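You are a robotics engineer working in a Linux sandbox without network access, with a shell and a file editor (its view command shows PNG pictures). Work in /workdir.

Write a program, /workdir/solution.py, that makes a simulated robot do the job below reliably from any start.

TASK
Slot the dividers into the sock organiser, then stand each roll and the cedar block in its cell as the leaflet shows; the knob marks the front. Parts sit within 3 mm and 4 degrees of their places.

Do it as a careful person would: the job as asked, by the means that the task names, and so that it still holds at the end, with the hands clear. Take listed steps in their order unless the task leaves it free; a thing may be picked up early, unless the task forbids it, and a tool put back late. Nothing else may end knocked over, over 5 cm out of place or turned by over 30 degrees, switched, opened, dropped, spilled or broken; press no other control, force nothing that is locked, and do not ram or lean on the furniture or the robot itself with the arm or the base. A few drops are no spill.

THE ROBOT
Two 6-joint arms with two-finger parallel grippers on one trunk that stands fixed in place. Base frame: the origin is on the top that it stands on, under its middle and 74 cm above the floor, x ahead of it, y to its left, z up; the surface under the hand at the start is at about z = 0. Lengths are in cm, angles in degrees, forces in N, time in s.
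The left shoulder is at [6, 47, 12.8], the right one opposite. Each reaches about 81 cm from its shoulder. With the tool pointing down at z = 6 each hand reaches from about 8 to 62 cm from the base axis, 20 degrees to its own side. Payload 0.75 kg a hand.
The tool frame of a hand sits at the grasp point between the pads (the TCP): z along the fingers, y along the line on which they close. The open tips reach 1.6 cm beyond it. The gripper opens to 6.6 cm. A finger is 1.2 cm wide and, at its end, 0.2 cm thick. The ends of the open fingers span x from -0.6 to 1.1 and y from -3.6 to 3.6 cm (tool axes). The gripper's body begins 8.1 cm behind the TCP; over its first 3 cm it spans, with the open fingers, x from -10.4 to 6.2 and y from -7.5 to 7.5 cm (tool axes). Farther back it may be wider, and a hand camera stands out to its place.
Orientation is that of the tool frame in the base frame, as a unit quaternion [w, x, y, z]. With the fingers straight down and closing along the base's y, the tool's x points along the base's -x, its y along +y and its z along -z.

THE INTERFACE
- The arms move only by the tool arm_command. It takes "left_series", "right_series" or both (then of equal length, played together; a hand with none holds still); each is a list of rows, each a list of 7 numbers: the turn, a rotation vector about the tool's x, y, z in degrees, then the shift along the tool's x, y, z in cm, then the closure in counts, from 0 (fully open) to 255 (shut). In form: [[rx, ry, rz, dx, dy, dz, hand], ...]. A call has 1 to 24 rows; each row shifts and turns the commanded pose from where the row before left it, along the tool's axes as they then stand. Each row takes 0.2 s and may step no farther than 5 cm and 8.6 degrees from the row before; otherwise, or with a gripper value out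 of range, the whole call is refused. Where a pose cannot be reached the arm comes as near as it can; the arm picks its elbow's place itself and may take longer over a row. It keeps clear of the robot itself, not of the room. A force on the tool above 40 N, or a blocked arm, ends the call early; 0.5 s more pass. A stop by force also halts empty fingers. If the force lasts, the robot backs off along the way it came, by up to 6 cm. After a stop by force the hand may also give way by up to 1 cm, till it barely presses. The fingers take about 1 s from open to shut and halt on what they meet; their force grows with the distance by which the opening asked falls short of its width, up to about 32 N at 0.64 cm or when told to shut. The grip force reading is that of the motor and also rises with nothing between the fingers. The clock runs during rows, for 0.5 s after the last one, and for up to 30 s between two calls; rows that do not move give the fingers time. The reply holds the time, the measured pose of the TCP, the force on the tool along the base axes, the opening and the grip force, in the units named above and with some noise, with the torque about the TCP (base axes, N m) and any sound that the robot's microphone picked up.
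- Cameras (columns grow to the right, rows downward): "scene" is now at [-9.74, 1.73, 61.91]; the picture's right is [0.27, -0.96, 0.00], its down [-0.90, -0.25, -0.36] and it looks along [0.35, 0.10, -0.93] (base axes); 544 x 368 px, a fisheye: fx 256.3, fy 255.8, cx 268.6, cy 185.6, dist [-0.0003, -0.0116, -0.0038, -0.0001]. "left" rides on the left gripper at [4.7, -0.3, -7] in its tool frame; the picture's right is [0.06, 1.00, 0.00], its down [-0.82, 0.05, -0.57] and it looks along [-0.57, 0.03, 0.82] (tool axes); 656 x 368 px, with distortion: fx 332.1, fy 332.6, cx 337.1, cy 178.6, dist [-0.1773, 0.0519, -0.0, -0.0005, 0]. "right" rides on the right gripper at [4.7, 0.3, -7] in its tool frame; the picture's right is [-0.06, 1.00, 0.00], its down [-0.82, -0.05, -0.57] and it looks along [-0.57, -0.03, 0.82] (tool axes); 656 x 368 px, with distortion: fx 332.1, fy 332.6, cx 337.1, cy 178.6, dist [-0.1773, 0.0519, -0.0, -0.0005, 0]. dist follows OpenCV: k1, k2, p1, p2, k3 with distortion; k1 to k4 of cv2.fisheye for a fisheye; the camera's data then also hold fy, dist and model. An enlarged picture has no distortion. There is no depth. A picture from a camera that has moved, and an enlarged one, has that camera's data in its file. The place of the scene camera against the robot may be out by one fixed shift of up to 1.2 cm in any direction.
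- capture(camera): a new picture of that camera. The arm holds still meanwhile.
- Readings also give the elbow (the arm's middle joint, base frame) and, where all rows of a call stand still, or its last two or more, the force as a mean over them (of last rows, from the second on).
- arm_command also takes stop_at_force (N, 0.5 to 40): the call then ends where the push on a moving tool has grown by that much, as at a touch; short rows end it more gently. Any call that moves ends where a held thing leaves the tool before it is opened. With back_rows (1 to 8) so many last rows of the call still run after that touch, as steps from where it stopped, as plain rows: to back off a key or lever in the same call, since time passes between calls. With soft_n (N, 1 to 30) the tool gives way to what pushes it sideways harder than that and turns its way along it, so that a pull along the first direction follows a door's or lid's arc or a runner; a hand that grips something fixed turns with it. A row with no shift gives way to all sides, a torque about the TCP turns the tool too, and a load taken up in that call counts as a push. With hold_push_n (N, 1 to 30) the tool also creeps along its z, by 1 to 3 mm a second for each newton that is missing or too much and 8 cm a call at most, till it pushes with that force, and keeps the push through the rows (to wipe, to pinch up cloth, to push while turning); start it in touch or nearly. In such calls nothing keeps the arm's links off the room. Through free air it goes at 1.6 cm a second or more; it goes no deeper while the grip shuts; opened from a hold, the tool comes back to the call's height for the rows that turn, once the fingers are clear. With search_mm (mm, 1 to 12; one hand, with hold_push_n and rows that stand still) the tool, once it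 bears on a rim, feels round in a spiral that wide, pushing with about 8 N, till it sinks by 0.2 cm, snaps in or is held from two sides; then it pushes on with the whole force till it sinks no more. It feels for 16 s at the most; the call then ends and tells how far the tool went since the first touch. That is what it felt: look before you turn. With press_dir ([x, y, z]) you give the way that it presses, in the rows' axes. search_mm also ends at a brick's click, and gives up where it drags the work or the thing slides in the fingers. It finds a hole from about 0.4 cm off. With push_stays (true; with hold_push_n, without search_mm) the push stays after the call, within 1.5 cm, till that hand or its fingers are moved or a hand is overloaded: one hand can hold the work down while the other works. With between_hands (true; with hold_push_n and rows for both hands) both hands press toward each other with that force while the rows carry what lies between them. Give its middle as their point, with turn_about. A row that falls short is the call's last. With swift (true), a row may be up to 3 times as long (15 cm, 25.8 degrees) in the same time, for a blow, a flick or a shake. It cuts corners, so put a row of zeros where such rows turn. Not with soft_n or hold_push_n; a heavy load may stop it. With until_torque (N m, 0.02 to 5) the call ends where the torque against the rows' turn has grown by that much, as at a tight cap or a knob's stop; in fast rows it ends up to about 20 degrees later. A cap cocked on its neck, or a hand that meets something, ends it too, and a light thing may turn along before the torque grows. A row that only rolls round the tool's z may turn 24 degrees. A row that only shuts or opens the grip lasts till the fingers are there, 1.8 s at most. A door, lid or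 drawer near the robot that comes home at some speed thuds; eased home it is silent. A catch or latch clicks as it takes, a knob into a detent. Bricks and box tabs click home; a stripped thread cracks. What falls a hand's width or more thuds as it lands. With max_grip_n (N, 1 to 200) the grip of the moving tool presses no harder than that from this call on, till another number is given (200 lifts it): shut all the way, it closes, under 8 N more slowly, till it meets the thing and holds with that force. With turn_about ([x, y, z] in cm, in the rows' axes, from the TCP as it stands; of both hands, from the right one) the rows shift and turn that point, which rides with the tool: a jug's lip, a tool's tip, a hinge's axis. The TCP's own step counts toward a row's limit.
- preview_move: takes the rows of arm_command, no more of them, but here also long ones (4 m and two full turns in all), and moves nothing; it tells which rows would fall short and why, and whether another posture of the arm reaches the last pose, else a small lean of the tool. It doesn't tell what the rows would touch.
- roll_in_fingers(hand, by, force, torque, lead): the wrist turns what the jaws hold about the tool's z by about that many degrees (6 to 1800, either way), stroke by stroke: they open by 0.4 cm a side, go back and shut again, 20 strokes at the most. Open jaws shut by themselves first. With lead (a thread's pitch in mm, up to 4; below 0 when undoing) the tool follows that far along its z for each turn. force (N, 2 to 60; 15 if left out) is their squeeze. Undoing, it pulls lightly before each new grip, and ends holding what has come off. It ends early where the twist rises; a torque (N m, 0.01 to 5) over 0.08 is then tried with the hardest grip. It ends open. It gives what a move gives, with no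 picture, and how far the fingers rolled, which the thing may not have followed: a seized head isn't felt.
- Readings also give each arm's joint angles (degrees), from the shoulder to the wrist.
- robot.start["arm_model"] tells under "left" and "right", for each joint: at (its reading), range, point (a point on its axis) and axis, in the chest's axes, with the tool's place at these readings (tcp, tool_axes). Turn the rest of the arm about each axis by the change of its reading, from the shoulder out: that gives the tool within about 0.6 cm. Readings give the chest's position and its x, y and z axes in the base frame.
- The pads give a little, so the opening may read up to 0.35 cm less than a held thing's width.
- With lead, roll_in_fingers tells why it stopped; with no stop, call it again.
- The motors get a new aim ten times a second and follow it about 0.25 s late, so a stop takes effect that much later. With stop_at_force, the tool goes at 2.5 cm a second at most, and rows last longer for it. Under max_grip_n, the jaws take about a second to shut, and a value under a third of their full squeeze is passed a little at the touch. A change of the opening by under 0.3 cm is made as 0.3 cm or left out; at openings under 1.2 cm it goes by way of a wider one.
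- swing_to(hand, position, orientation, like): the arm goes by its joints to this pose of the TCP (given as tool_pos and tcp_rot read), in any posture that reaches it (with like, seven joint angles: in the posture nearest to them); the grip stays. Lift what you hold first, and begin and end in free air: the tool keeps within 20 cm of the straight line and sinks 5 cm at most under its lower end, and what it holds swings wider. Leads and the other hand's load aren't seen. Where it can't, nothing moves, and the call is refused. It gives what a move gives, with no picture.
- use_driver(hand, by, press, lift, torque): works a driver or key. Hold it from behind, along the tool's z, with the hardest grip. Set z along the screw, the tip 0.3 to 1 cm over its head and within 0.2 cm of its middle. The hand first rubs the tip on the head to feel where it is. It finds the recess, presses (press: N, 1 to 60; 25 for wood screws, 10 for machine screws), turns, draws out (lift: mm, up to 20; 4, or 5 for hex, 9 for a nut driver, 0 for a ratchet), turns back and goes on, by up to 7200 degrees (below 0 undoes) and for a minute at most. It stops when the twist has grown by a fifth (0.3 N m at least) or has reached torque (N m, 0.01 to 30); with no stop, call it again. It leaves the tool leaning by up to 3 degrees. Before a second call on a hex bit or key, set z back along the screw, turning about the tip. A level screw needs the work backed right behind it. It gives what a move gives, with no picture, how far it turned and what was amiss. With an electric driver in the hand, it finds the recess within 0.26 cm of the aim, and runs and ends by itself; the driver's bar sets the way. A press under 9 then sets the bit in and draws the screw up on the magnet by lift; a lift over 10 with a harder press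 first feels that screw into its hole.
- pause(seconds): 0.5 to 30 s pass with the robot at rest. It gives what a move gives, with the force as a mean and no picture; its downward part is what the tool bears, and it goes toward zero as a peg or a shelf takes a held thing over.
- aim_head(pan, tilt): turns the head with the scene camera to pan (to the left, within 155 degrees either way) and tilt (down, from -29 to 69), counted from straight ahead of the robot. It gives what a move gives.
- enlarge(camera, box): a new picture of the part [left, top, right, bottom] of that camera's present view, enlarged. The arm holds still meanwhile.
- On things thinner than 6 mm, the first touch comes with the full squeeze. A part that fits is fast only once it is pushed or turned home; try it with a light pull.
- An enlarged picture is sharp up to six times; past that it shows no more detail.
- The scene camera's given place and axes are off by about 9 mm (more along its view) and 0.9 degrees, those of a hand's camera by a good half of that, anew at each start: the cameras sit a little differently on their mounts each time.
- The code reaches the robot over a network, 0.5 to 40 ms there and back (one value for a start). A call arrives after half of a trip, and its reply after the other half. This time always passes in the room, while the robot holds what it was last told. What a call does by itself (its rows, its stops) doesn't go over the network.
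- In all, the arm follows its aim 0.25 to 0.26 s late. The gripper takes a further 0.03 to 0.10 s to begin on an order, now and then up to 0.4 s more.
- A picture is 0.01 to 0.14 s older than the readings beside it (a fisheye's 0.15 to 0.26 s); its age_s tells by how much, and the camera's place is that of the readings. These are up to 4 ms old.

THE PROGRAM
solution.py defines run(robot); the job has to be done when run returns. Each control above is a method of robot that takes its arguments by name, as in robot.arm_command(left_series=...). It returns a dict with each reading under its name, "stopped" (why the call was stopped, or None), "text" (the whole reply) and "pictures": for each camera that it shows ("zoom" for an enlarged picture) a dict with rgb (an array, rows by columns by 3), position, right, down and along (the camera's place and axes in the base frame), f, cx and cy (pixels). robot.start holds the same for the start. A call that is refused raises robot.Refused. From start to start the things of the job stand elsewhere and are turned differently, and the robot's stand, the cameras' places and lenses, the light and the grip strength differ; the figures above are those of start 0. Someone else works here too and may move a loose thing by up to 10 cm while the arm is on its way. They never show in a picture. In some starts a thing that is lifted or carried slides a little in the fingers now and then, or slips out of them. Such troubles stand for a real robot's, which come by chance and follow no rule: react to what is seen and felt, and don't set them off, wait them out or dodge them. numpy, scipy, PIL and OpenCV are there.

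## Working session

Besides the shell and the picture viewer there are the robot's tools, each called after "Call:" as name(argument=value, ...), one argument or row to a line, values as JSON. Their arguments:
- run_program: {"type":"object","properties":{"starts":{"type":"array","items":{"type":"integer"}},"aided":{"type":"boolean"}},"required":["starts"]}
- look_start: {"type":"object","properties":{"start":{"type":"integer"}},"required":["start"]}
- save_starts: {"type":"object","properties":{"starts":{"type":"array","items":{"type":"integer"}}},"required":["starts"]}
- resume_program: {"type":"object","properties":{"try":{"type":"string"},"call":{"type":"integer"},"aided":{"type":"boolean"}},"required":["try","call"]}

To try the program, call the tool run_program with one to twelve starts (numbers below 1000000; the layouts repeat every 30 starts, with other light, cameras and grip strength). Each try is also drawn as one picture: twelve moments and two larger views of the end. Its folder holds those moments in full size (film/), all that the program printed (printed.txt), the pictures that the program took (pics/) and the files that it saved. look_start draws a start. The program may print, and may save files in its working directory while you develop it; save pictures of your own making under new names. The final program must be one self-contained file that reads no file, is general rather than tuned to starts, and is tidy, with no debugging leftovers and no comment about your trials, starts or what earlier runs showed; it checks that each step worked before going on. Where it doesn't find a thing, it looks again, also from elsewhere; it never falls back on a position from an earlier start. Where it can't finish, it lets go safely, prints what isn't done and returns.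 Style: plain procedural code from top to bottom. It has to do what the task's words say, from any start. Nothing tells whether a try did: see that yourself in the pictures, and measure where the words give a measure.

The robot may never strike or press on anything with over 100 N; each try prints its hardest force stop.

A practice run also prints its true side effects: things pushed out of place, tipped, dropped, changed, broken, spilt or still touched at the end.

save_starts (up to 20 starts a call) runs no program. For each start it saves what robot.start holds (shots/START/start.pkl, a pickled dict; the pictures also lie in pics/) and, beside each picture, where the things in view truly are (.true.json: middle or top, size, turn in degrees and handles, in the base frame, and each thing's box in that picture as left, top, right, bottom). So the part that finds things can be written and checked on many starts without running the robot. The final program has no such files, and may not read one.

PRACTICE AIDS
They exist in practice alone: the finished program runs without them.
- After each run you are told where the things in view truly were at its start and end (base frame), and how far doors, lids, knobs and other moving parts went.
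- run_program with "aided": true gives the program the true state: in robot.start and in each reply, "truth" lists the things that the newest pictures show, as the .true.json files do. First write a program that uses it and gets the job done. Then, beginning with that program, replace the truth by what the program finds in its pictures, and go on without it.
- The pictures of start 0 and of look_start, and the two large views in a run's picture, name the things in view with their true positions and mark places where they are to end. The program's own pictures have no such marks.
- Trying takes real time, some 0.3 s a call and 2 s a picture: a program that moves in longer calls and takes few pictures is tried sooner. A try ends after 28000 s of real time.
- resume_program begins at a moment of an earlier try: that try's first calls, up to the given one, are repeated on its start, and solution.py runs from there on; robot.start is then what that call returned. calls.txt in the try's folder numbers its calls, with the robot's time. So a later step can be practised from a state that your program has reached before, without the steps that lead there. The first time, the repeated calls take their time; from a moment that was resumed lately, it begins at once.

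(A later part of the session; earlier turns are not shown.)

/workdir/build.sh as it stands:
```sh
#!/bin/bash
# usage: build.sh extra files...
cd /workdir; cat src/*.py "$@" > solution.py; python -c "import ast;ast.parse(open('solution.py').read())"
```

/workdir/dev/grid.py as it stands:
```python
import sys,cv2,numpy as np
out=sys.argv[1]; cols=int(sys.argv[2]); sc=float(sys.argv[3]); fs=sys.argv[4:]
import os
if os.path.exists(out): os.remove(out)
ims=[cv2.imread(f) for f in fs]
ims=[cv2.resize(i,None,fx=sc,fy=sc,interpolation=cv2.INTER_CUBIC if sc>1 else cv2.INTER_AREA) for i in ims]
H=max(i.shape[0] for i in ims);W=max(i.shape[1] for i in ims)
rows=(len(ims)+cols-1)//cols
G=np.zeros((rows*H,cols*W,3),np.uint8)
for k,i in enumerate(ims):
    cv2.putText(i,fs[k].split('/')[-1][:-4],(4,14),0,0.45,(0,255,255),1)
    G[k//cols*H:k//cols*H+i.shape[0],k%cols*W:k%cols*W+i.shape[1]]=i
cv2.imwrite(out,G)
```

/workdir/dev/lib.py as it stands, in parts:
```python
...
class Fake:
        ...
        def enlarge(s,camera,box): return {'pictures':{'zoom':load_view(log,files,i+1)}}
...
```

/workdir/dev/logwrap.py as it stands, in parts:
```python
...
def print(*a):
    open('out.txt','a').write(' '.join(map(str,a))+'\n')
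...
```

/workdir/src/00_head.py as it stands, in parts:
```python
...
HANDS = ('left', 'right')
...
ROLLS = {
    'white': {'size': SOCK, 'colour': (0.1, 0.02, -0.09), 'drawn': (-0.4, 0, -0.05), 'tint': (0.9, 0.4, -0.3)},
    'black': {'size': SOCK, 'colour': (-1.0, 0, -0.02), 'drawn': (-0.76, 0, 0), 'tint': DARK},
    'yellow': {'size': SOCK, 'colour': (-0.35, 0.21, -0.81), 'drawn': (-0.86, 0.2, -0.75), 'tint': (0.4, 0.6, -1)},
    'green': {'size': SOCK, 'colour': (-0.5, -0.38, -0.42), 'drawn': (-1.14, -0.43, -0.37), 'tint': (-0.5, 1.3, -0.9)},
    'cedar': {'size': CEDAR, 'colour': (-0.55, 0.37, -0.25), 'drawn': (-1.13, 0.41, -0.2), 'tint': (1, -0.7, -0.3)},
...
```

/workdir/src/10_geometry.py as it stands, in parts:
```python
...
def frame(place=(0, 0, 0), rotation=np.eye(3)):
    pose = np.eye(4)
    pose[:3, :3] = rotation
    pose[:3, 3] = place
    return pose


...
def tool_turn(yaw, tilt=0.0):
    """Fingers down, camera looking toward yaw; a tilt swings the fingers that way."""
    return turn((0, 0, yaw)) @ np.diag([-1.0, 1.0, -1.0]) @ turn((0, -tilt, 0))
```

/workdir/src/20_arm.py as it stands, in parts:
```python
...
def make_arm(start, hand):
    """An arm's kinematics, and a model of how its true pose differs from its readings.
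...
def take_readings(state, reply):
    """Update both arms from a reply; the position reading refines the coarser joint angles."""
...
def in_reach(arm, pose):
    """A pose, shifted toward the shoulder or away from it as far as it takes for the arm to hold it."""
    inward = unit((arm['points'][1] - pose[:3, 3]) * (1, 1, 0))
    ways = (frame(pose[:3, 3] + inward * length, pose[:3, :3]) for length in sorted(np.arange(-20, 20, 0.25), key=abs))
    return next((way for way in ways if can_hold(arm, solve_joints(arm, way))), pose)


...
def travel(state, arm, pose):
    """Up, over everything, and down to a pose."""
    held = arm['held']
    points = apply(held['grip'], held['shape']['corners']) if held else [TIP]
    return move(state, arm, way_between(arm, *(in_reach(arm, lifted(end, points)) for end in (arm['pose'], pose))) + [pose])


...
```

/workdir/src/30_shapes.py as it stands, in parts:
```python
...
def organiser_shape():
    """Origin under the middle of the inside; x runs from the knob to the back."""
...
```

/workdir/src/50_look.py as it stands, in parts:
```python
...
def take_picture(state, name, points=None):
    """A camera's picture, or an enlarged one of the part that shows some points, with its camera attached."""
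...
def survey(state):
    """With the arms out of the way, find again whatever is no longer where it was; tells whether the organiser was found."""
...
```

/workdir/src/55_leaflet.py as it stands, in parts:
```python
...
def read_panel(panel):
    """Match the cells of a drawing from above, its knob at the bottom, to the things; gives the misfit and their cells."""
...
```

Call:
run_program(
  starts=[103,100,42,43,44,45,46,47,48,50],
  aided=true,
)

```text
start 103: the program ran to its end; ended at 938 s after 744 calls; force stops 0; side effects: none; picture: runs/031_start103/film.png
truly, at the start (base frame, cm): sock organiser middle [36.5, 2.0, 4.4], turned -90.0 degrees; long divider middle [43.0, 35.0, 2.9], turned -90.0 degrees; long divider middle [39.0, 35.0, 2.9], turned -90.0 degrees; short divider middle [35.0, 35.0, 2.9], turned -90.0 degrees; short divider middle [31.0, 35.0, 2.9], turned -90.0 degrees; short divider middle [27.0, 35.0, 2.9], turned -90.0 degrees; sock roll middle [35.5, -37.2, 4.0], turned -90.0 degrees; sock roll middle [43.7, -20.8, 4.0], turned -90.0 degrees; sock roll middle [27.3, -29.0, 4.0], turned -90.0 degrees; sock roll middle [43.7, -37.2, 4.0], turned -90.0 degrees; sock roll middle [43.7, -29.0, 4.0], turned -90.0 degrees; sock roll middle [27.3, -37.2, 4.0], turned -90.0 degrees; rolled tie middle [35.5, -20.8, 4.2], turned -90.0 degrees; rolled tie middle [27.3, -20.8, 4.2], turned -90.0 degrees; cedar block middle [35.5, -29.0, 3.9], turned -90.0 degrees; sock tray middle [35.5, -29.0, 0.6], turned -90.0 degrees
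truly, at the end (base frame, cm): sock organiser middle [36.5, 2.0, 4.4], turned -90.0 degrees; long divider middle [41.0, 1.9, 3.3], turned -90.0 degrees; long divider middle [34.3, 1.9, 3.3], turned -90.0 degrees; short divider middle [37.7, 8.9, 3.3], turned 0.0 degrees; short divider middle [37.7, -5.1, 3.3], turned 180.0 degrees; short divider middle [37.7, 1.9, 3.3], turned 180.0 degrees; sock roll middle [44.5, 5.6, 4.4], turned -77.0 degrees; sock roll middle [44.4, 12.5, 4.4], turned -75.0 degrees; sock roll middle [37.6, 5.6, 4.4], turned -106.0 degrees; sock roll middle [37.7, 12.7, 4.4], turned 7.0 degrees; sock roll middle [31.0, 12.5, 4.4], turned 15.0 degrees; sock roll middle [31.0, 5.5, 4.4], turned -15.0 degrees; rolled tie middle [44.5, -8.5, 4.6], turned -120.0 degrees; rolled tie middle [37.7, -8.6, 4.6], turned -90.0 degrees; cedar block middle [31.0, -1.5, 4.3], turned -88.0 degrees; divider tray middle [34.9, 35.0, 1.0], turned -90.0 degrees
truly, parts that move: socket bar switch turns from -6 (shut) to 6 (open) degrees: -6 at the start, -6 to -6 on the way, -6 at the end

start 100: the program ran to its end; ended at 975 s after 779 calls; force stops 0; side effects: none; picture: runs/031_start100/film.png
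truly, at the start (base frame, cm): sock organiser middle [31.5, 2.0, 4.4], turned -90.0 degrees; long divider middle [38.0, 35.0, 2.9], turned -90.0 degrees; long divider middle [34.0, 35.0, 2.9], turned -90.0 degrees; short divider middle [30.0, 35.0, 2.9], turned -90.0 degrees; short divider middle [26.0, 35.0, 2.9], turned -90.0 degrees; short divider middle [22.0, 35.0, 2.9], turned -90.0 degrees; sock roll middle [30.5, -37.2, 4.0], turned -90.0 degrees; sock roll middle [38.7, -20.8, 4.0], turned -90.0 degrees; sock roll middle [22.3, -29.0, 4.0], turned -90.0 degrees; sock roll middle [38.7, -37.2, 4.0], turned -90.0 degrees; sock roll middle [38.7, -29.0, 4.0], turned -90.0 degrees; sock roll middle [22.3, -37.2, 4.0], turned -90.0 degrees; rolled tie middle [30.5, -20.8, 4.2], turned -90.0 degrees; rolled tie middle [22.3, -20.8, 4.2], turned -90.0 degrees; cedar block middle [30.5, -29.0, 3.9], turned -90.0 degrees; sock tray middle [30.5, -29.0, 0.6], turned -90.0 degrees
truly, at the end (base frame, cm): sock organiser middle [31.5, 2.0, 4.4], turned -90.0 degrees; long divider middle [29.3, 2.1, 3.3], turned -90.0 degrees; long divider middle [36.0, 2.1, 3.3], turned -90.0 degrees; short divider middle [32.7, -4.9, 3.3], turned 180.0 degrees; short divider middle [32.7, 2.1, 3.3], turned 0.0 degrees; short divider middle [32.6, 9.1, 3.3], turned 180.0 degrees; sock roll middle [39.4, 5.5, 4.4], turned -90.0 degrees; sock roll middle [39.4, 12.5, 4.4], turned -61.0 degrees; sock roll middle [32.6, 12.6, 4.4], turned -15.0 degrees; sock roll middle [32.7, 5.6, 4.4], turned -60.0 degrees; sock roll middle [25.9, 12.6, 4.4], turned 15.0 degrees; sock roll middle [25.9, 5.6, 4.4], turned -45.0 degrees; rolled tie middle [39.4, -8.5, 4.6], turned -120.0 degrees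; rolled tie middle [32.7, -8.6, 4.6], turned -90.0 degrees; cedar block middle [26.1, -1.5, 4.3], turned -91.0 degrees; divider tray middle [30.0, 35.0, 1.0], turned -90.0 degrees
truly, parts that move: socket bar switch turns from -6 (shut) to 6 (open) degrees: -6 at the start, -6 to -6 on the way, -6 at the end

start 42: the program ran to its end; ended at 1059 s after 841 calls; force stops 0; side effects: none; picture: runs/031_start42/film.png
truly, at the start (base frame, cm): sock organiser middle [36.5, 2.0, 4.4], turned -90.0 degrees; long divider middle [44.7, 34.2, 2.9], turned -88.0 degrees; long divider middle [40.7, 34.1, 2.9], turned -88.0 degrees; short divider middle [36.7, 34.0, 2.9], turned -88.0 degrees; short divider middle [32.7, 33.9, 2.9], turned -88.0 degrees; short divider middle [28.7, 33.8, 2.9], turned -88.0 degrees; sock roll middle [35.5, -37.2, 4.0], turned -90.0 degrees; sock roll middle [43.7, -20.8, 4.0], turned -90.0 degrees; sock roll middle [27.3, -29.0, 4.0], turned -90.0 degrees; sock roll middle [43.7, -37.2, 4.0], turned -90.0 degrees; sock roll middle [43.7, -29.0, 4.0], turned -90.0 degrees; sock roll middle [27.3, -37.2, 4.0], turned -90.0 degrees; rolled tie middle [35.5, -20.8, 4.2], turned -90.0 degrees; rolled tie middle [27.3, -20.8, 4.2], turned -90.0 degrees; cedar block middle [35.5, -29.0, 3.9], turned -90.0 degrees; sock tray middle [35.5, -29.0, 0.6], turned -90.0 degrees
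truly, at the end (base frame, cm): sock organiser middle [36.5, 2.0, 4.4], turned -90.0 degrees; long divider middle [34.4, 1.9, 3.3], turned -90.0 degrees; long divider middle [41.1, 1.8, 3.3], turned -90.0 degrees; short divider middle [37.7, 8.8, 3.3], turned 0.0 degrees; short divider middle [37.7, 1.8, 3.3], turned 0.0 degrees; short divider middle [37.7, -5.1, 3.3], turned 0.0 degrees; sock roll middle [44.4, 5.5, 4.4], turned -29.0 degrees; sock roll middle [44.5, 12.4, 4.4], turned -75.0 degrees; sock roll middle [37.7, 12.6, 4.4], turned -30.0 degrees; sock roll middle [37.7, 5.4, 4.4], turned -59.0 degrees; sock roll middle [31.0, 12.5, 4.4], turned 1.0 degrees; sock roll middle [31.1, 5.5, 4.4], turned 11.0 degrees; rolled tie middle [44.5, -8.5, 4.6], turned -105.0 degrees; rolled tie middle [37.6, -8.6, 4.6], turned -90.0 degrees; cedar block middle [31.1, -1.5, 4.3], turned -90.0 degrees; divider tray middle [36.6, 34.0, 1.0], turned -88.0 degrees
truly, parts that move: socket bar switch turns from -6 (shut) to 6 (open) degrees: -6 at the start, -6 to -6 on the way, -6 at the end

start 43: the program ran to its end; ended at 999 s after 816 calls; force stops 0; side effects: none; picture: runs/031_start43/film.png
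truly, at the start (base frame, cm): sock organiser middle [36.5, 2.0, 4.4], turned -90.0 degrees; long divider middle [43.0, 35.0, 2.9], turned -90.0 degrees; long divider middle [39.0, 35.0, 2.9], turned -90.0 degrees; short divider middle [35.0, 35.0, 2.9], turned -90.0 degrees; short divider middle [31.0, 35.0, 2.9], turned -90.0 degrees; short divider middle [27.0, 35.0, 2.9], turned -90.0 degrees; sock roll middle [35.5, -37.2, 4.0], turned -90.0 degrees; sock roll middle [43.7, -20.8, 4.0], turned -90.0 degrees; sock roll middle [27.3, -29.0, 4.0], turned -90.0 degrees; sock roll middle [43.7, -37.2, 4.0], turned -90.0 degrees; sock roll middle [43.7, -29.0, 4.0], turned -90.0 degrees; sock roll middle [27.3, -37.2, 4.0], turned -90.0 degrees; rolled tie middle [35.5, -20.8, 4.2], turned -90.0 degrees; rolled tie middle [27.3, -20.8, 4.2], turned -90.0 degrees; cedar block middle [35.5, -29.0, 3.9], turned -90.0 degrees; sock tray middle [35.5, -29.0, 0.6], turned -90.0 degrees
truly, at the end (base frame, cm): sock organiser middle [36.5, 2.0, 4.4], turned -90.0 degrees; long divider middle [41.0, 1.9, 3.3], turned -90.0 degrees; long divider middle [34.3, 1.9, 3.3], turned -90.0 degrees; short divider middle [37.7, 8.8, 3.3], turned 0.0 degrees; short divider middle [37.7, 1.9, 3.3], turned 0.0 degrees; short divider middle [37.7, -5.1, 3.3], turned 180.0 degrees; sock roll middle [44.4, 12.5, 4.4], turned -29.0 degrees; sock roll middle [44.4, 5.7, 4.4], turned -90.0 degrees; sock roll middle [37.5, 5.5, 4.4], turned -135.0 degrees; sock roll middle [37.7, 12.4, 4.4], turned 1.0 degrees; sock roll middle [31.0, 12.5, 4.4], turned -3.0 degrees; sock roll middle [31.1, 5.5, 4.4], turned -15.0 degrees; rolled tie middle [44.5, -8.5, 4.6], turned -120.0 degrees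; rolled tie middle [37.7, -8.5, 4.6], turned -90.0 degrees; cedar block middle [31.0, -1.6, 4.3], turned -90.0 degrees; divider tray middle [34.6, 35.0, 1.0], turned -90.0 degrees
truly, parts that move: socket bar switch turns from -6 (shut) to 6 (open) degrees: -6 at the start, -6 to -6 on the way, -6 at the end

start 44: the program ran to its end; ended at 793 s after 612 calls; force stops 0; side effects: none; picture: runs/031_start44/film.png
truly, at the start (base frame, cm): sock organiser middle [31.5, -3.0, 4.4], turned -90.0 degrees; long divider middle [38.0, 30.0, 2.9], turned -90.0 degrees; long divider middle [34.0, 30.0, 2.9], turned -90.0 degrees; short divider middle [30.0, 30.0, 2.9], turned -90.0 degrees; short divider middle [26.0, 30.0, 2.9], turned -90.0 degrees; short divider middle [22.0, 30.0, 2.9], turned -90.0 degrees; sock roll middle [30.5, -42.2, 4.0], turned -90.0 degrees; sock roll middle [38.7, -25.8, 4.0], turned -90.0 degrees; sock roll middle [22.3, -34.0, 4.0], turned -90.0 degrees; sock roll middle [38.7, -42.2, 4.0], turned -90.0 degrees; sock roll middle [38.7, -34.0, 4.0], turned -90.0 degrees; sock roll middle [22.3, -42.2, 4.0], turned -90.0 degrees; rolled tie middle [30.5, -25.8, 4.2], turned -90.0 degrees; rolled tie middle [22.3, -25.8, 4.2], turned -90.0 degrees; cedar block middle [30.5, -34.0, 3.9], turned -90.0 degrees; sock tray middle [30.5, -34.0, 0.6], turned -90.0 degrees
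truly, at the end (base frame, cm): sock organiser middle [31.5, -3.0, 4.4], turned -90.0 degrees; long divider middle [29.4, -3.0, 3.3], turned -90.0 degrees; long divider middle [36.1, -3.1, 3.3], turned -90.0 degrees; short divider middle [32.7, -3.1, 3.3], turned 180.0 degrees; short divider middle [32.7, 3.9, 3.3], turned 0.0 degrees; short divider middle [32.7, -10.1, 3.3], turned 180.0 degrees; sock roll middle [39.5, 0.5, 4.4], turned -60.0 degrees; sock roll middle [39.5, 7.5, 4.4], turned -75.0 degrees; sock roll middle [32.8, 7.5, 4.4], turned 45.0 degrees; sock roll middle [32.8, 0.4, 4.4], turned -45.0 degrees; sock roll middle [26.1, 7.5, 4.4], turned 14.0 degrees; sock roll middle [26.1, 0.4, 4.4], turned -15.0 degrees; rolled tie middle [39.4, -13.5, 4.6], turned -120.0 degrees; rolled tie middle [32.8, -13.5, 4.6], turned -90.0 degrees; cedar block middle [26.1, -6.5, 4.3], turned -90.0 degrees; sock tray middle [30.5, -34.0, 0.6], turned -90.0 degrees
truly, parts that move: socket bar switch turns from -6 (shut) to 6 (open) degrees: -6 at the start, -6 to -6 on the way, -6 at the end

start 45: the program ran to its end; ended at 1111 s after 869 calls; force stops 0; side effects: none; picture: runs/031_start45/film.png
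truly, at the start (base frame, cm): sock organiser middle [36.5, 2.0, 4.4], turned -90.0 degrees; long divider middle [43.0, 35.0, 2.9], turned -90.0 degrees; long divider middle [39.0, 35.0, 2.9], turned -90.0 degrees; short divider middle [35.0, 35.0, 2.9], turned -90.0 degrees; short divider middle [31.0, 35.0, 2.9], turned -90.0 degrees; short divider middle [27.0, 35.0, 2.9], turned -90.0 degrees; sock roll middle [35.5, -37.2, 4.0], turned -90.0 degrees; sock roll middle [43.7, -20.8, 4.0], turned -90.0 degrees; sock roll middle [27.3, -29.0, 4.0], turned -90.0 degrees; sock roll middle [43.7, -37.2, 4.0], turned -90.0 degrees; sock roll middle [43.7, -29.0, 4.0], turned -90.0 degrees; sock roll middle [27.3, -37.2, 4.0], turned -90.0 degrees; rolled tie middle [35.5, -20.8, 4.2], turned -90.0 degrees; rolled tie middle [27.3, -20.8, 4.2], turned -90.0 degrees; cedar block middle [35.5, -29.0, 3.9], turned -90.0 degrees; sock tray middle [35.5, -29.0, 0.6], turned -90.0 degrees
truly, at the end (base frame, cm): sock organiser middle [36.5, 2.0, 4.4], turned -90.0 degrees; long divider middle [41.0, 2.1, 3.3], turned -90.0 degrees; long divider middle [34.3, 2.1, 3.3], turned -90.0 degrees; short divider middle [37.6, 9.1, 3.3], turned 0.0 degrees; short divider middle [37.7, 2.1, 3.3], turned 0.0 degrees; short divider middle [37.7, -4.9, 3.3], turned 180.0 degrees; sock roll middle [44.5, 5.5, 4.4], turned -79.0 degrees; sock roll middle [44.3, 12.5, 4.4], turned -78.0 degrees; sock roll middle [37.6, 5.3, 4.4], turned -150.0 degrees; sock roll middle [37.6, 12.4, 4.4], turned 1.0 degrees; sock roll middle [31.0, 12.4, 4.4], turned 29.0 degrees; sock roll middle [30.9, 5.5, 4.4], turned 27.0 degrees; rolled tie middle [44.4, -8.6, 4.6], turned -121.0 degrees;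 rolled tie middle [37.7, -8.4, 4.6], turned -91.0 degrees; cedar block middle [31.1, -1.5, 4.3], turned -91.0 degrees; divider tray middle [34.6, 35.0, 1.0], turned -90.0 degrees
truly, parts that move: socket bar switch turns from -6 (shut) to 6 (open) degrees: -6 at the start, -6 to -6 on the way, -6 at the end

start 46: the program ran to its end; ended at 999 s after 811 calls; force stops 0; side effects: none; picture: runs/031_start46/film.png
truly, at the start (base frame, cm): sock organiser middle [36.5, 2.0, 4.4], turned -90.0 degrees; long divider middle [43.0, 35.0, 2.9], turned -90.0 degrees; long divider middle [39.0, 35.0, 2.9], turned -90.0 degrees; short divider middle [35.0, 35.0, 2.9], turned -90.0 degrees; short divider middle [31.0, 35.0, 2.9], turned -90.0 degrees; short divider middle [27.0, 35.0, 2.9], turned -90.0 degrees; sock roll middle [35.5, -37.2, 4.0], turned -90.0 degrees; sock roll middle [43.7, -20.8, 4.0], turned -90.0 degrees; sock roll middle [27.3, -29.0, 4.0], turned -90.0 degrees; sock roll middle [43.7, -37.2, 4.0], turned -90.0 degrees; sock roll middle [43.7, -29.0, 4.0], turned -90.0 degrees; sock roll middle [27.3, -37.2, 4.0], turned -90.0 degrees; rolled tie middle [35.5, -20.8, 4.2], turned -90.0 degrees; rolled tie middle [27.3, -20.8, 4.2], turned -90.0 degrees; cedar block middle [35.5, -29.0, 3.9], turned -90.0 degrees; sock tray middle [35.5, -29.0, 0.6], turned -90.0 degrees
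truly, at the end (base frame, cm): sock organiser middle [36.5, 1.7, 4.4], turned -90.0 degrees; long divider middle [41.0, 1.8, 3.3], turned -90.0 degrees; long divider middle [34.3, 1.7, 3.3], turned -90.0 degrees; short divider middle [37.6, 8.7, 3.3], turned 0.0 degrees; short divider middle [37.7, -5.2, 3.3], turned 0.0 degrees; short divider middle [37.7, 1.8, 3.3], turned -180.0 degrees; sock roll middle [44.4, 12.3, 4.4], turned -27.0 degrees; sock roll middle [44.5, 5.3, 4.4], turned -76.0 degrees; sock roll middle [37.7, 12.3, 4.4], turned -28.0 degrees; sock roll middle [37.7, 5.3, 4.4], turned -60.0 degrees; sock roll middle [31.0, 12.2, 4.4], turned 15.0 degrees; sock roll middle [31.1, 5.2, 4.4], turned 30.0 degrees; rolled tie middle [44.6, -8.7, 4.6], turned -121.0 degrees; rolled tie middle [37.8, -8.7, 4.6], turned -97.0 degrees; cedar block middle [31.1, -1.8, 4.3], turned -91.0 degrees; divider tray middle [34.7, 35.0, 1.0], turned -90.0 degrees
truly, parts that move: socket bar switch turns from -6 (shut) to 6 (open) degrees: -6 at the start, -6 to -6 on the way, -6 at the end

start 47: the program ran to its end; ended at 1017 s after 796 calls; force stops 0; side effects: none; picture: runs/031_start47/film.png
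truly, at the start (base frame, cm): sock organiser middle [36.5, 2.0, 4.4], turned -90.0 degrees; long divider middle [43.8, 34.4, 2.9], turned -88.0 degrees; long divider middle [39.8, 34.2, 2.9], turned -88.0 degrees; short divider middle [35.8, 34.1, 2.9], turned -88.0 degrees; short divider middle [31.8, 33.9, 2.9], turned -88.0 degrees; short divider middle [27.8, 33.8, 2.9], turned -88.0 degrees; sock roll middle [35.5, -37.2, 4.0], turned -90.0 degrees; sock roll middle [43.7, -20.8, 4.0], turned -90.0 degrees; sock roll middle [27.3, -29.0, 4.0], turned -90.0 degrees; sock roll middle [43.7, -37.2, 4.0], turned -90.0 degrees; sock roll middle [43.7, -29.0, 4.0], turned -90.0 degrees; sock roll middle [27.3, -37.2, 4.0], turned -90.0 degrees; rolled tie middle [35.5, -20.8, 4.2], turned -90.0 degrees; rolled tie middle [27.3, -20.8, 4.2], turned -90.0 degrees; cedar block middle [35.5, -29.0, 3.9], turned -90.0 degrees; sock tray middle [35.5, -29.0, 0.6], turned -90.0 degrees
truly, at the end (base frame, cm): sock organiser middle [36.5, 2.0, 4.4], turned -90.0 degrees; long divider middle [34.3, 2.0, 3.3], turned -90.0 degrees; long divider middle [41.0, 2.0, 3.3], turned -90.0 degrees; short divider middle [37.6, 9.0, 3.3], turned 0.0 degrees; short divider middle [37.7, 2.0, 3.3], turned 0.0 degrees; short divider middle [37.7, -5.0, 3.3], turned 0.0 degrees; sock roll middle [44.4, 5.5, 4.4], turned -91.0 degrees; sock roll middle [44.4, 12.5, 4.4], turned -75.0 degrees; sock roll middle [37.6, 5.5, 4.4], turned -150.0 degrees; sock roll middle [37.7, 12.6, 4.4], turned 11.0 degrees; sock roll middle [30.9, 12.6, 4.4], turned 15.0 degrees; sock roll middle [31.1, 5.6, 4.4], turned 29.0 degrees; rolled tie middle [44.5, -8.6, 4.6], turned -122.0 degrees; rolled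 tie middle [37.7, -8.5, 4.6], turned -90.0 degrees; cedar block middle [31.0, -1.5, 4.3], turned -90.0 degrees; divider tray middle [35.3, 34.1, 1.0], turned -88.0 degrees
truly, parts that move: socket bar switch turns from -6 (shut) to 6 (open) degrees: -6 at the start, -6 to -6 on the way, -6 at the end

start 48: the program ran to its end; ended at 895 s after 709 calls; force stops 0; side effects: none; picture: runs/031_start48/film.png
truly, at the start (base frame, cm): sock organiser middle [36.6, 2.6, 4.4], turned -90.0 degrees; long divider middle [43.0, 35.0, 2.9], turned -90.0 degrees; long divider middle [39.0, 35.0, 2.9], turned -90.0 degrees; short divider middle [35.0, 35.0, 2.9], turned -90.0 degrees; short divider middle [31.0, 35.0, 2.9], turned -90.0 degrees; short divider middle [27.0, 35.0, 2.9], turned -90.0 degrees; sock roll middle [35.5, -37.2, 4.0], turned -90.0 degrees; sock roll middle [43.7, -20.8, 4.0], turned -90.0 degrees; sock roll middle [27.3, -29.0, 4.0], turned -90.0 degrees; sock roll middle [43.7, -37.2, 4.0], turned -90.0 degrees; sock roll middle [43.7, -29.0, 4.0], turned -90.0 degrees; sock roll middle [27.3, -37.2, 4.0], turned -90.0 degrees; rolled tie middle [35.5, -20.8, 4.2], turned -90.0 degrees; rolled tie middle [27.3, -20.8, 4.2], turned -90.0 degrees; cedar block middle [35.5, -29.0, 3.9], turned -90.0 degrees; sock tray middle [35.5, -29.0, 0.6], turned -90.0 degrees
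truly, at the end (base frame, cm): sock organiser middle [36.6, 2.6, 4.4], turned -90.0 degrees; long divider middle [41.1, 2.6, 3.3], turned -90.0 degrees; long divider middle [34.4, 2.6, 3.3], turned -90.0 degrees; short divider middle [37.7, 9.6, 3.3], turned 0.0 degrees; short divider middle [37.8, 2.6, 3.3], turned 0.0 degrees; short divider middle [37.8, -4.4, 3.3], turned -180.0 degrees; sock roll middle [44.5, 6.1, 4.4], turned -75.0 degrees; sock roll middle [44.5, 13.0, 4.4], turned -75.0 degrees; sock roll middle [37.8, 13.1, 4.4], turned -30.0 degrees; sock roll middle [37.8, 6.0, 4.4], turned -44.0 degrees; sock roll middle [31.2, 13.1, 4.4], turned 38.0 degrees; sock roll middle [31.0, 6.2, 4.4], turned -16.0 degrees; rolled tie middle [44.5, -8.0, 4.6], turned -120.0 degrees; rolled tie middle [37.8, -8.0, 4.6], turned -90.0 degrees; cedar block middle [31.0, -1.1, 4.3], turned -90.0 degrees; divider tray middle [34.8, 35.0, 1.0], turned -90.0 degrees
truly, parts that move: socket bar switch turns from -6 (shut) to 6 (open) degrees: -6 at the start, -6 to -6 on the way, -6 at the end

start 50: the program ran to its end; ended at 923 s after 739 calls; force stops 0; side effects: none; picture: runs/031_start50/film.png
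truly, at the start (base frame, cm): sock organiser middle [31.5, 2.0, 4.4], turned -90.0 degrees; long divider middle [38.0, 35.0, 2.9], turned -90.0 degrees; long divider middle [34.0, 35.0, 2.9], turned -90.0 degrees; short divider middle [30.0, 35.0, 2.9], turned -90.0 degrees; short divider middle [26.0, 35.0, 2.9], turned -90.0 degrees; short divider middle [22.0, 35.0, 2.9], turned -90.0 degrees; sock roll middle [30.5, -37.2, 4.0], turned -90.0 degrees; sock roll middle [38.7, -20.8, 4.0], turned -90.0 degrees; sock roll middle [22.3, -29.0, 4.0], turned -90.0 degrees; sock roll middle [38.7, -37.2, 4.0], turned -90.0 degrees; sock roll middle [38.7, -29.0, 4.0], turned -90.0 degrees; sock roll middle [22.3, -37.2, 4.0], turned -90.0 degrees; rolled tie middle [30.5, -20.8, 4.2], turned -90.0 degrees; rolled tie middle [22.3, -20.8, 4.2], turned -90.0 degrees; cedar block middle [30.5, -29.0, 3.9], turned -90.0 degrees; sock tray middle [30.5, -29.0, 0.6], turned -90.0 degrees
truly, at the end (base frame, cm): sock organiser middle [31.5, 2.0, 4.4], turned -90.0 degrees; long divider middle [29.4, 2.1, 3.3], turned -90.0 degrees; long divider middle [36.0, 2.1, 3.3], turned -90.0 degrees; short divider middle [32.7, 9.1, 3.3], turned 0.0 degrees; short divider middle [32.7, 2.1, 3.3], turned 0.0 degrees; short divider middle [32.7, -4.9, 3.3], turned 180.0 degrees; sock roll middle [39.5, 5.6, 4.4], turned -105.0 degrees; sock roll middle [39.5, 12.4, 4.4], turned -60.0 degrees; sock roll middle [32.7, 12.5, 4.4], turned -15.0 degrees; sock roll middle [32.6, 5.4, 4.4], turned -44.0 degrees; sock roll middle [25.9, 12.5, 4.4], turned 29.0 degrees; sock roll middle [26.0, 5.6, 4.4], turned -135.0 degrees; rolled tie middle [39.4, -8.5, 4.6], turned -120.0 degrees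; rolled tie middle [32.7, -8.5, 4.6], turned -90.0 degrees; cedar block middle [26.0, -1.5, 4.3], turned -90.0 degrees; divider tray middle [30.0, 35.0, 1.0], turned -90.0 degrees
truly, parts that move: socket bar switch turns from -6 (shut) to 6 (open) degrees: -6 at the start, -6 to -6 on the way, -6 at the end
```

```bash
cd /workdir && python dev/sum2.py 031 5 | cut -c1-150
```

```text
## 031_start100 ['Done: all dividers and rolls are in their places.', 'cpu 108 wall 754'] [0.15 0.15 0.12 0.1 ] transfers 20
   293 white r al0.0 ti25 -> 36 None False white est [6.78 3.74 4.39] lean 0.1 err [ 0.05 -0.06 -0.01] tilt 0
   329 white l al0.0 ti0 -> 36 None False white est [6.82 3.36 4.41] lean 0.1 err [-0.   -0.04  0.01] tilt 0
   622 green l al0.0 ti-5 -> 31 None False green est [-6.55 10.36  4.39] lean 0.1 err [ 0.02 -0.04 -0.01] tilt 0
## 031_start103 ['Done: all dividers and rolls are in their places.', 'cpu 108 wall 723'] [0.2  0.19 0.16 0.12] transfers 19
   LOOKFAIL 460 black est [-10.47 -30.99   4.  ] lean 0.0 err [-2.79  1.31  0.  ] tilt 0 sup 0.12 
   454 black r al0.0 ti20 -> 6 it was not where it had been None no pose
## 031_start42 ['Done: all dividers and rolls are in their places.', 'cpu 119 wall 820'] [0.19 0.16 0.12 0.1 ] transfers 22
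   360 white l al0.0 ti10 -> 33 None False white est [6.78 3.33 4.41] lean 0.1 err [-0.04  0.03  0.01] tilt 0
   LOOKFAIL 638 yellow est [-18.97  -0.     3.62] lean 0.3 err [ 1.71 -9.5   0.02] tilt 0 sup 0.02 
   631 yellow l al0.0 ti-5 -> 7 it was not where it had been None no pose
## 031_start43 ['Done: all dividers and rolls are in their places.', 'cpu 119 wall 767'] [0.21 0.17 0.16 0.1 ] transfers 21
   334 white l al0.0 ti0 -> 35 None False white est [ 6.83 10.41  4.41] lean 0.1 err [0.01 0.01 0.01] tilt 0
   369 white l al0.0 ti0 -> 30 None False white est [ 6.67 10.31  4.42] lean 0.0 err [-0.05  0.01  0.02] tilt 0
   LOOKFAIL 646 green est [  6.02 -30.93   4.  ] lean 0.0 err [ 1.99 -6.03  0.  ] tilt 0 sup 0.10 
   640 green r al0.0 ti5 -> 6 it was not where it had been None no pose
## 031_start44 ['Done: all dividers and rolls are in their places.', 'cpu 83 wall 611'] [0.16 0.16 0.16 0.14] transfers 15
## 031_start45 ['Done: all dividers and rolls are in their places.', 'cpu 121 wall 830'] [0.21 0.16 0.12 0.12] transfers 22
   535 yellow r al0.0 ti-15 -> 40 None False yellow est [-6.71  3.25  4.4 ] lean 0.1 err [-0.03  0.05 -0.  ] tilt 0
   STOP 688 stopped in row 6 (right hand): the held thing left the tool; the commanded pose is now the measured o
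   677 cedar r al0.0 ti0 -> 14 it did not get over its place None no pose
   760 red r al0.0 ti5 -> 32 None False red est [  6.83 -10.44   4.59] lean 0.2 err [ 0.01  0.06 -0.01] tilt 0
## 031_start46 ['Done: all dividers and rolls are in their places.', 'cpu 110 wall 776'] [0.28 0.19 0.16 0.12] transfers 20
   STRAIGHTEN 95
   380 white l al0.0 ti0 -> 33 None False white est [ 6.8  10.38  4.42] lean 0.0 err [-0.02 -0.12  0.02] tilt 0
   413 white l al0.0 ti0 -> 33 None False white est [ 6.85 10.43  4.41] lean 0.2 err [ 0.02 -0.07  0.01] tilt 0
## 031_start47 ['Done: all dividers and rolls are in their places.', 'cpu 111 wall 776'] [0.19 0.15 0.14 0.1 ] transfers 21
   LOOKFAIL 462 black est [-18.88   0.09   3.6 ] lean 0.0 err [ 4.4  -5.51 -0.  ] tilt 0 sup 0.00 
   455 black l al0.0 ti0 -> 7 it was not where it had been None no pose
   470 black l al0.0 ti0 -> 31 None False black est [ 0.09 10.34  4.38] lean 0.1 err [ 0.06 -0.06 -0.02] tilt 0
   724 red r al0.0 ti5 -> 34 None False red est [  6.85 -10.54   4.59] lean 0.1 err [ 0.02  0.06 -0.01] tilt 0
## 031_start48 ['Done: all dividers and rolls are in their places.', 'cpu 100 wall 690'] [0.23 0.15 0.12 0.12] transfers 18
## 031_start50 ['Done: all dividers and rolls are in their places.', 'cpu 111 wall 743'] [0.19 0.19 0.12 0.11] transfers 20
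   344 white l al0.0 ti0 -> 33 None False white est [ 6.77 10.34  4.4 ] lean 0.2 err [-0.06 -0.06  0.  ] tilt 0
   LOOKFAIL 510 yellow est [-10.38 -39.1    4.  ] lean 0.0 err [-8.91 -1.6   0.  ] tilt 0 sup 0.05 
   505 yellow r al0.0 ti-20 -> 5 it was not where it had been None no pose
   517 yellow r al0.0 ti15 -> 31 None False yellow est [-6.54  3.61  4.38] lean 0.1 err [ 0.04  0.01 -0.02] tilt 0
```

```bash
cd /workdir && python - <<'EOF'
exec(open('dev/lib.py').read())
import re,json
f=sorted(glob.glob('shots/*/pics/*scene.true.json')+glob.glob('shots/*/*scene.true.json'))[0]
J=json.load(open(f)); J=J if isinstance(J,list) else J.get('things',J)
print(f,{k for t in J for k in t}); print([ (t['name'],t.get('size')) for t in J][:8])
rows={}
for d in sorted(glob.glob('runs/0[23][5-81]_start*')):
    if d[5:8] in('021','025'): continue
    L=open(d+'/out.txt').read().split('\n'); head=None; looks=[]; low=None
    for l in L:
        if l.startswith('====='): head=l.split(); looks=[]
        m=re.match(r'look \d+ (\w+) est \[(.*?)\] lean ([\d.]+) err \[(.*?)\]',l)
        if m: looks.append((np.array(m[2].split(),float),np.array(m[4].split(),float),float(m[3])))
        m=re.match(r'  lowered \d+ \[(.*?)\]',l)
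        if m: low=np.array(m[1].split(),float)
        if l.startswith('RESULT') and ' None ' in l[:20] and head[2] in ROLLS and abs(looks[-1][0][0])<10 and len(looks)>=4:
            e=looks[-1][0]; c=np.array([np.round(e[0]/6.667)*6.667,(np.floor(e[1]/7)+.5)*7])
            rows.setdefault((tuple(c.round(1).tolist()),head[3]),[]).append(np.r_[e[:2]-c,looks[-1][1][:2],low[:2],looks[-2][1][:2],looks[-2][2]])
print('cell hand n | est-target | est-true(after) | arm miss | est-true(held) | lean held')
for k,v in sorted(rows.items()):
    v=np.array(v); print(k,len(v),v.mean(0),'sd',v.std(0)[:8])
EOF
```

```text
shots/0/pics/000_scene.true.json {'yaw', 'foot_top_z', 'size', 'name', 'centre', 'tilt', 'box'}
[('sock organiser', [30.6, 24.4, 8.8]), ('long divider', [27.8, 0.4, 5.0]), ('long divider', [27.8, 0.4, 5.0]), ('short divider', [19.8, 0.4, 5.0]), ('short divider', [19.8, 0.4, 5.0]), ('short divider', [19.8, 0.4, 5.0]), ('sock roll', [5.1, 5.1, 7.2]), ('sock roll', [5.1, 5.1, 7.2])]
cell hand n | est-target | est-true(after) | arm miss | est-true(held) | lean held
((-6.7, -3.5), 'r') 29 [ 0.02 -0.01 -0.    0.01  0.01  0.01 -0.01  0.01  0.23] sd [0.06 0.06 0.05 0.04 0.05 0.04 0.05 0.04]
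((-6.7, 3.5), 'l') 13 [ 0.07  0.01  0.03 -0.02 -0.   -0.   -0.03 -0.    0.2 ] sd [0.07 0.07 0.05 0.03 0.06 0.04 0.05 0.04]
((-6.7, 3.5), 'r') 22 [ 0.06  0.01  0.   -0.    0.01  0.   -0.02 -0.02  0.3 ] sd [0.06 0.08 0.05 0.04 0.05 0.06 0.04 0.04]
((-6.7, 10.5), 'l') 27 [ 0.04 -0.01  0.04 -0.03 -0.02  0.    0.   -0.02  0.19] sd [0.06 0.06 0.04 0.03 0.05 0.04 0.04 0.04]
((-6.7, 10.5), 'r') 5 [ 0.09  0.   -0.02 -0.02  0.02  0.   -0.05 -0.03  0.4 ] sd [0.05 0.04 0.02 0.04 0.03 0.06 0.04 0.04]
((0.0, -10.5), 'r') 32 [ 0.08  0.03 -0.    0.02  0.01 -0.   -0.06 -0.01  0.23] sd [0.05 0.05 0.06 0.03 0.04 0.05 0.06 0.04]
((-0.0, 3.5), 'l') 4 [ 0.03  0.05 -0.   -0.06  0.01  0.   -0.03 -0.04  0.25] sd [0.07 0.06 0.03 0.02 0.06 0.04 0.02 0.05]
((-0.0, 3.5), 'r') 29 [-0.   -0.04  0.01  0.01  0.02 -0.    0.03  0.03  0.44] sd [0.09 0.09 0.05 0.05 0.06 0.05 0.07 0.08]
((0.0, 10.5), 'l') 27 [-0.   -0.    0.01 -0.05  0.01  0.01 -0.01 -0.03  0.16] sd [0.08 0.08 0.04 0.04 0.06 0.05 0.06 0.06]
((0.0, 10.5), 'r') 8 [-0.02 -0.07 -0.   -0.01  0.01 -0.03  0.04  0.03  0.65] sd [0.08 0.09 0.04 0.03 0.04 0.06 0.07 0.04]
((6.7, -10.5), 'r') 35 [ 0.09 -0.01 -0.04  0.02  0.02  0.   -0.08  0.03  0.26] sd [0.06 0.06 0.05 0.04 0.05 0.05 0.05 0.05]
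((6.7, 3.5), 'l') 9 [ 0.13 -0.05 -0.01  0.   -0.03 -0.05 -0.05  0.06  0.2 ] sd [0.17 0.15 0.05 0.04 0.08 0.07 0.05 0.04]
((6.7, 3.5), 'r') 27 [ 0.06  0.06 -0.03 -0.01 -0.    0.   -0.06 -0.03  0.59] sd [0.07 0.08 0.04 0.05 0.05 0.05 0.05 0.05]
((6.7, 10.5), 'l') 30 [ 0.05 -0.07 -0.03 -0.03  0.01  0.   -0.04  0.03  0.3 ] sd [0.07 0.06 0.04 0.04 0.06 0.04 0.03 0.05]
((6.7, 10.5), 'r') 6 [ 0.04 -0.04 -0.02 -0.03  0.01 -0.04 -0.04 -0.07  0.48] sd [0.08 0.06 0.02 0.06 0.07 0.03 0.04 0.04]
```

View /workdir/start0/pics/000_scene.png

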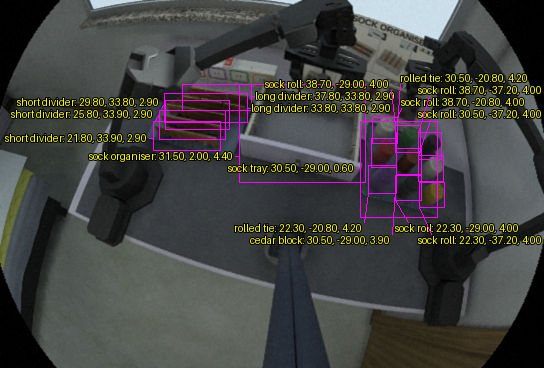

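```bash
cd /workdir && grep -n -A12 '=====.* red ' runs/031_start46/out.txt | grep -E 'look|RESULT|lowered|=====' | cut -c1-150; grep -E 'rate red|SURVEY' runs/031_start46/out.txt | tail -2; grep -E '^(look|RESULT)' runs/031_start46/out.txt | tail -5 | cut -c1-150
```

```text
669:===== 774 red r c1.7 al0.0 ti5 yaw30>-1 [ 34. -21.]>[43. -9.]
671-look 778 red est [ -2.27 -22.57   4.2 ] lean 0.0 err [-0.09 -0.07  0.  ] tilt 0 sup 0.85 
672-  lowered 783 [-0.09 -0.   -0.17 -0.17 -0.02  0.21] [2.  0.5 4.2]
679-look 788 red est [  6.61 -10.41  11.07] lean 1.0 err [-0.02 -0.11 -0.03] tilt 1 sup 0.76 slid [0.04 0.02 0.35]
680-  lowered 795 [-0.12 -0.02 -0.15 -0.11  0.05 -0.02] [-6.3 -4.9  1.2]
  rate red est [  6.76 -10.52   4.58] lean 0.2 err [-0.16 -0.12 -0.02] tilt 0 0.96
SURVEY 812 True lost []
look 778 red est [ -2.27 -22.57   4.2 ] lean 0.0 err [-0.09 -0.07  0.  ] tilt 0 sup 0.85 
look 788 red est [  6.61 -10.41  11.07] lean 1.0 err [-0.02 -0.11 -0.03] tilt 1 sup 0.76 slid [0.04 0.02 0.35]
look 797 red est [  6.55 -10.51   5.68] lean 0.1 err [-0.07 -0.11 -0.02] tilt 0 sup 0.74 slid [ 0.01 -0.    0.1 ]
look 804 red est [  6.83 -10.52   4.58] lean 0.2 err [-0.09 -0.12 -0.02] tilt 0 sup 0.81 
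RESULT 804 None True red est [  6.83 -10.52   4.58] lean 0.2 err [-0.09 -0.12 -0.02] tilt 0
```

```bash
cd /workdir && cat > dev/leafzoom.py <<'EOF'


def run(robot):
    organiser = {'kind': 'organiser', 'shape': organiser_shape()}
    state = {'robot': robot, 'eye': {'correction': np.eye(4)}, 'organiser': organiser, 'things': [organiser],
             'mirages': [], **{hand: make_arm(robot.start, hand) for hand in HANDS}}
    take_readings(state, robot.aim_head(pan=0, tilt=58))
    survey(state)
    arm = state['right']
    for k, y in enumerate((-27, -19)):
        travel(state, arm, in_reach(arm, state['backdrop'] @ frame((-14, y, 22), tool_turn(0, 18))))
        robot.pause(seconds=1)
        rgb = take_picture(state, 'right')['rgb'].astype(np.float32)
        grey = rgb.mean(axis=2)
        paper = cv2.morphologyEx(cv2.blur(grey, (3, 3)), cv2.MORPH_CLOSE, np.ones((121, 121), np.uint8))
        best = None
        for share in (0.56, 0.64, 0.72, 0.8):
            mask = binary_opening(binary_fill_holes(binary_opening(grey < share * paper, np.ones((3, 3)))), np.ones((9, 9))).astype(np.uint8)
            for contour in cv2.findContours(mask, cv2.RETR_EXTERNAL, cv2.CHAIN_APPROX_SIMPLE)[0]:
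                hull = cv2.convexHull(contour)
                c = cv2.approxPolyDP(hull, 0.03 * cv2.arcLength(hull, True), True)[:, 0].astype(np.float32)
                if len(c) == 4 and cv2.contourArea(contour) > 2000:
                    for r in range(4):
                        P = cv2.warpPerspective(rgb, cv2.getPerspectiveTransform(np.roll(c, r, axis=0), np.float32([(40, 40), (200, 40), (200, 160), (40, 160)])), (240, 200))
                        m = read_panel(P)[0]
                        if best is None or m < best[0]: best = (m, c)
        print(y, best)
        if best and best[0] < 12:
            c = best[1]
            z = robot.enlarge(camera='right', box=[int(max(0, c[:, 0].min() - 10)), int(max(0, c[:, 1].min() - 10)), int(min(656, c[:, 0].max() + 10)), int(min(368, c[:, 1].max() + 10))])
            cv2.imwrite(f'leaf{k}.png', z['pictures']['zoom']['rgb'][:, :, ::-1])
EOF
./build.sh dev/leafzoom.py
```

```text
(no output)
```

Call:
run_program(
  starts=[0],
  aided=true,
)

```text
start 0: the program ran to its end; ended at 22 s after 17 calls; force stops 0; side effects: none; picture: runs/032_start0/film.png
truly, at the start (base frame, cm): sock organiser middle [31.5, 2.0, 4.4], turned -90.0 degrees; long divider middle [37.8, 33.8, 2.9], turned -90.0 degrees; long divider middle [33.8, 33.8, 2.9], turned -90.0 degrees; short divider middle [29.8, 33.8, 2.9], turned -90.0 degrees; short divider middle [25.8, 33.9, 2.9], turned -90.0 degrees; short divider middle [21.8, 33.9, 2.9], turned -90.0 degrees; sock roll middle [30.5, -37.2, 4.0], turned -90.0 degrees; sock roll middle [38.7, -20.8, 4.0], turned -90.0 degrees; sock roll middle [22.3, -29.0, 4.0], turned -90.0 degrees; sock roll middle [38.7, -37.2, 4.0], turned -90.0 degrees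; sock roll middle [38.7, -29.0, 4.0], turned -90.0 degrees; sock roll middle [22.3, -37.2, 4.0], turned -90.0 degrees; rolled tie middle [30.5, -20.8, 4.2], turned -90.0 degrees; rolled tie middle [22.3, -20.8, 4.2], turned -90.0 degrees; cedar block middle [30.5, -29.0, 3.9], turned -90.0 degrees; sock tray middle [30.5, -29.0, 0.6], turned -90.0 degrees
truly, at the end (base frame, cm): sock organiser middle [31.5, 2.0, 4.4], turned -90.0 degrees; long divider middle [37.8, 33.8, 2.9], turned -90.0 degrees; long divider middle [33.8, 33.8, 2.9], turned -90.0 degrees; short divider middle [29.8, 33.8, 2.9], turned -90.0 degrees; short divider middle [25.8, 33.9, 2.9], turned -90.0 degrees; short divider middle [21.8, 33.9, 2.9], turned -90.0 degrees; sock roll middle [30.5, -37.2, 4.0], turned -90.0 degrees; sock roll middle [38.7, -20.8, 4.0], turned -90.0 degrees; sock roll middle [22.3, -29.0, 4.0], turned -90.0 degrees; sock roll middle [38.7, -37.2, 4.0], turned -90.0 degrees; sock roll middle [38.7, -29.0, 4.0], turned -90.0 degrees; sock roll middle [22.3, -37.2, 4.0], turned -90.0 degrees; rolled tie middle [30.5, -20.8, 4.2], turned -90.0 degrees; rolled tie middle [22.3, -20.8, 4.2], turned -90.0 degrees; cedar block middle [30.5, -29.0, 3.9], turned -90.0 degrees; divider tray middle [29.8, 33.8, 1.0], turned -90.0 degrees
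-27 (np.float64(2.6784413470595863), array([[269.,  95.],
       [393., 105.],
       [389., 190.],
       [265., 183.]], dtype=float32))
-19 (np.float64(719.7198715258297), array([[405.,  84.],
       [419.,  28.],
       [655.,  61.],
       [655.,  96.]], dtype=float32))
```

```bash
cd /workdir && python dev/grid.py /tmp/g.png 1 2 runs/032_start0/leaf0.png; python -c "
import cv2;print(cv2.imread('runs/032_start0/leaf0.png').shape)"
```

```text
(373, 656, 3)
```

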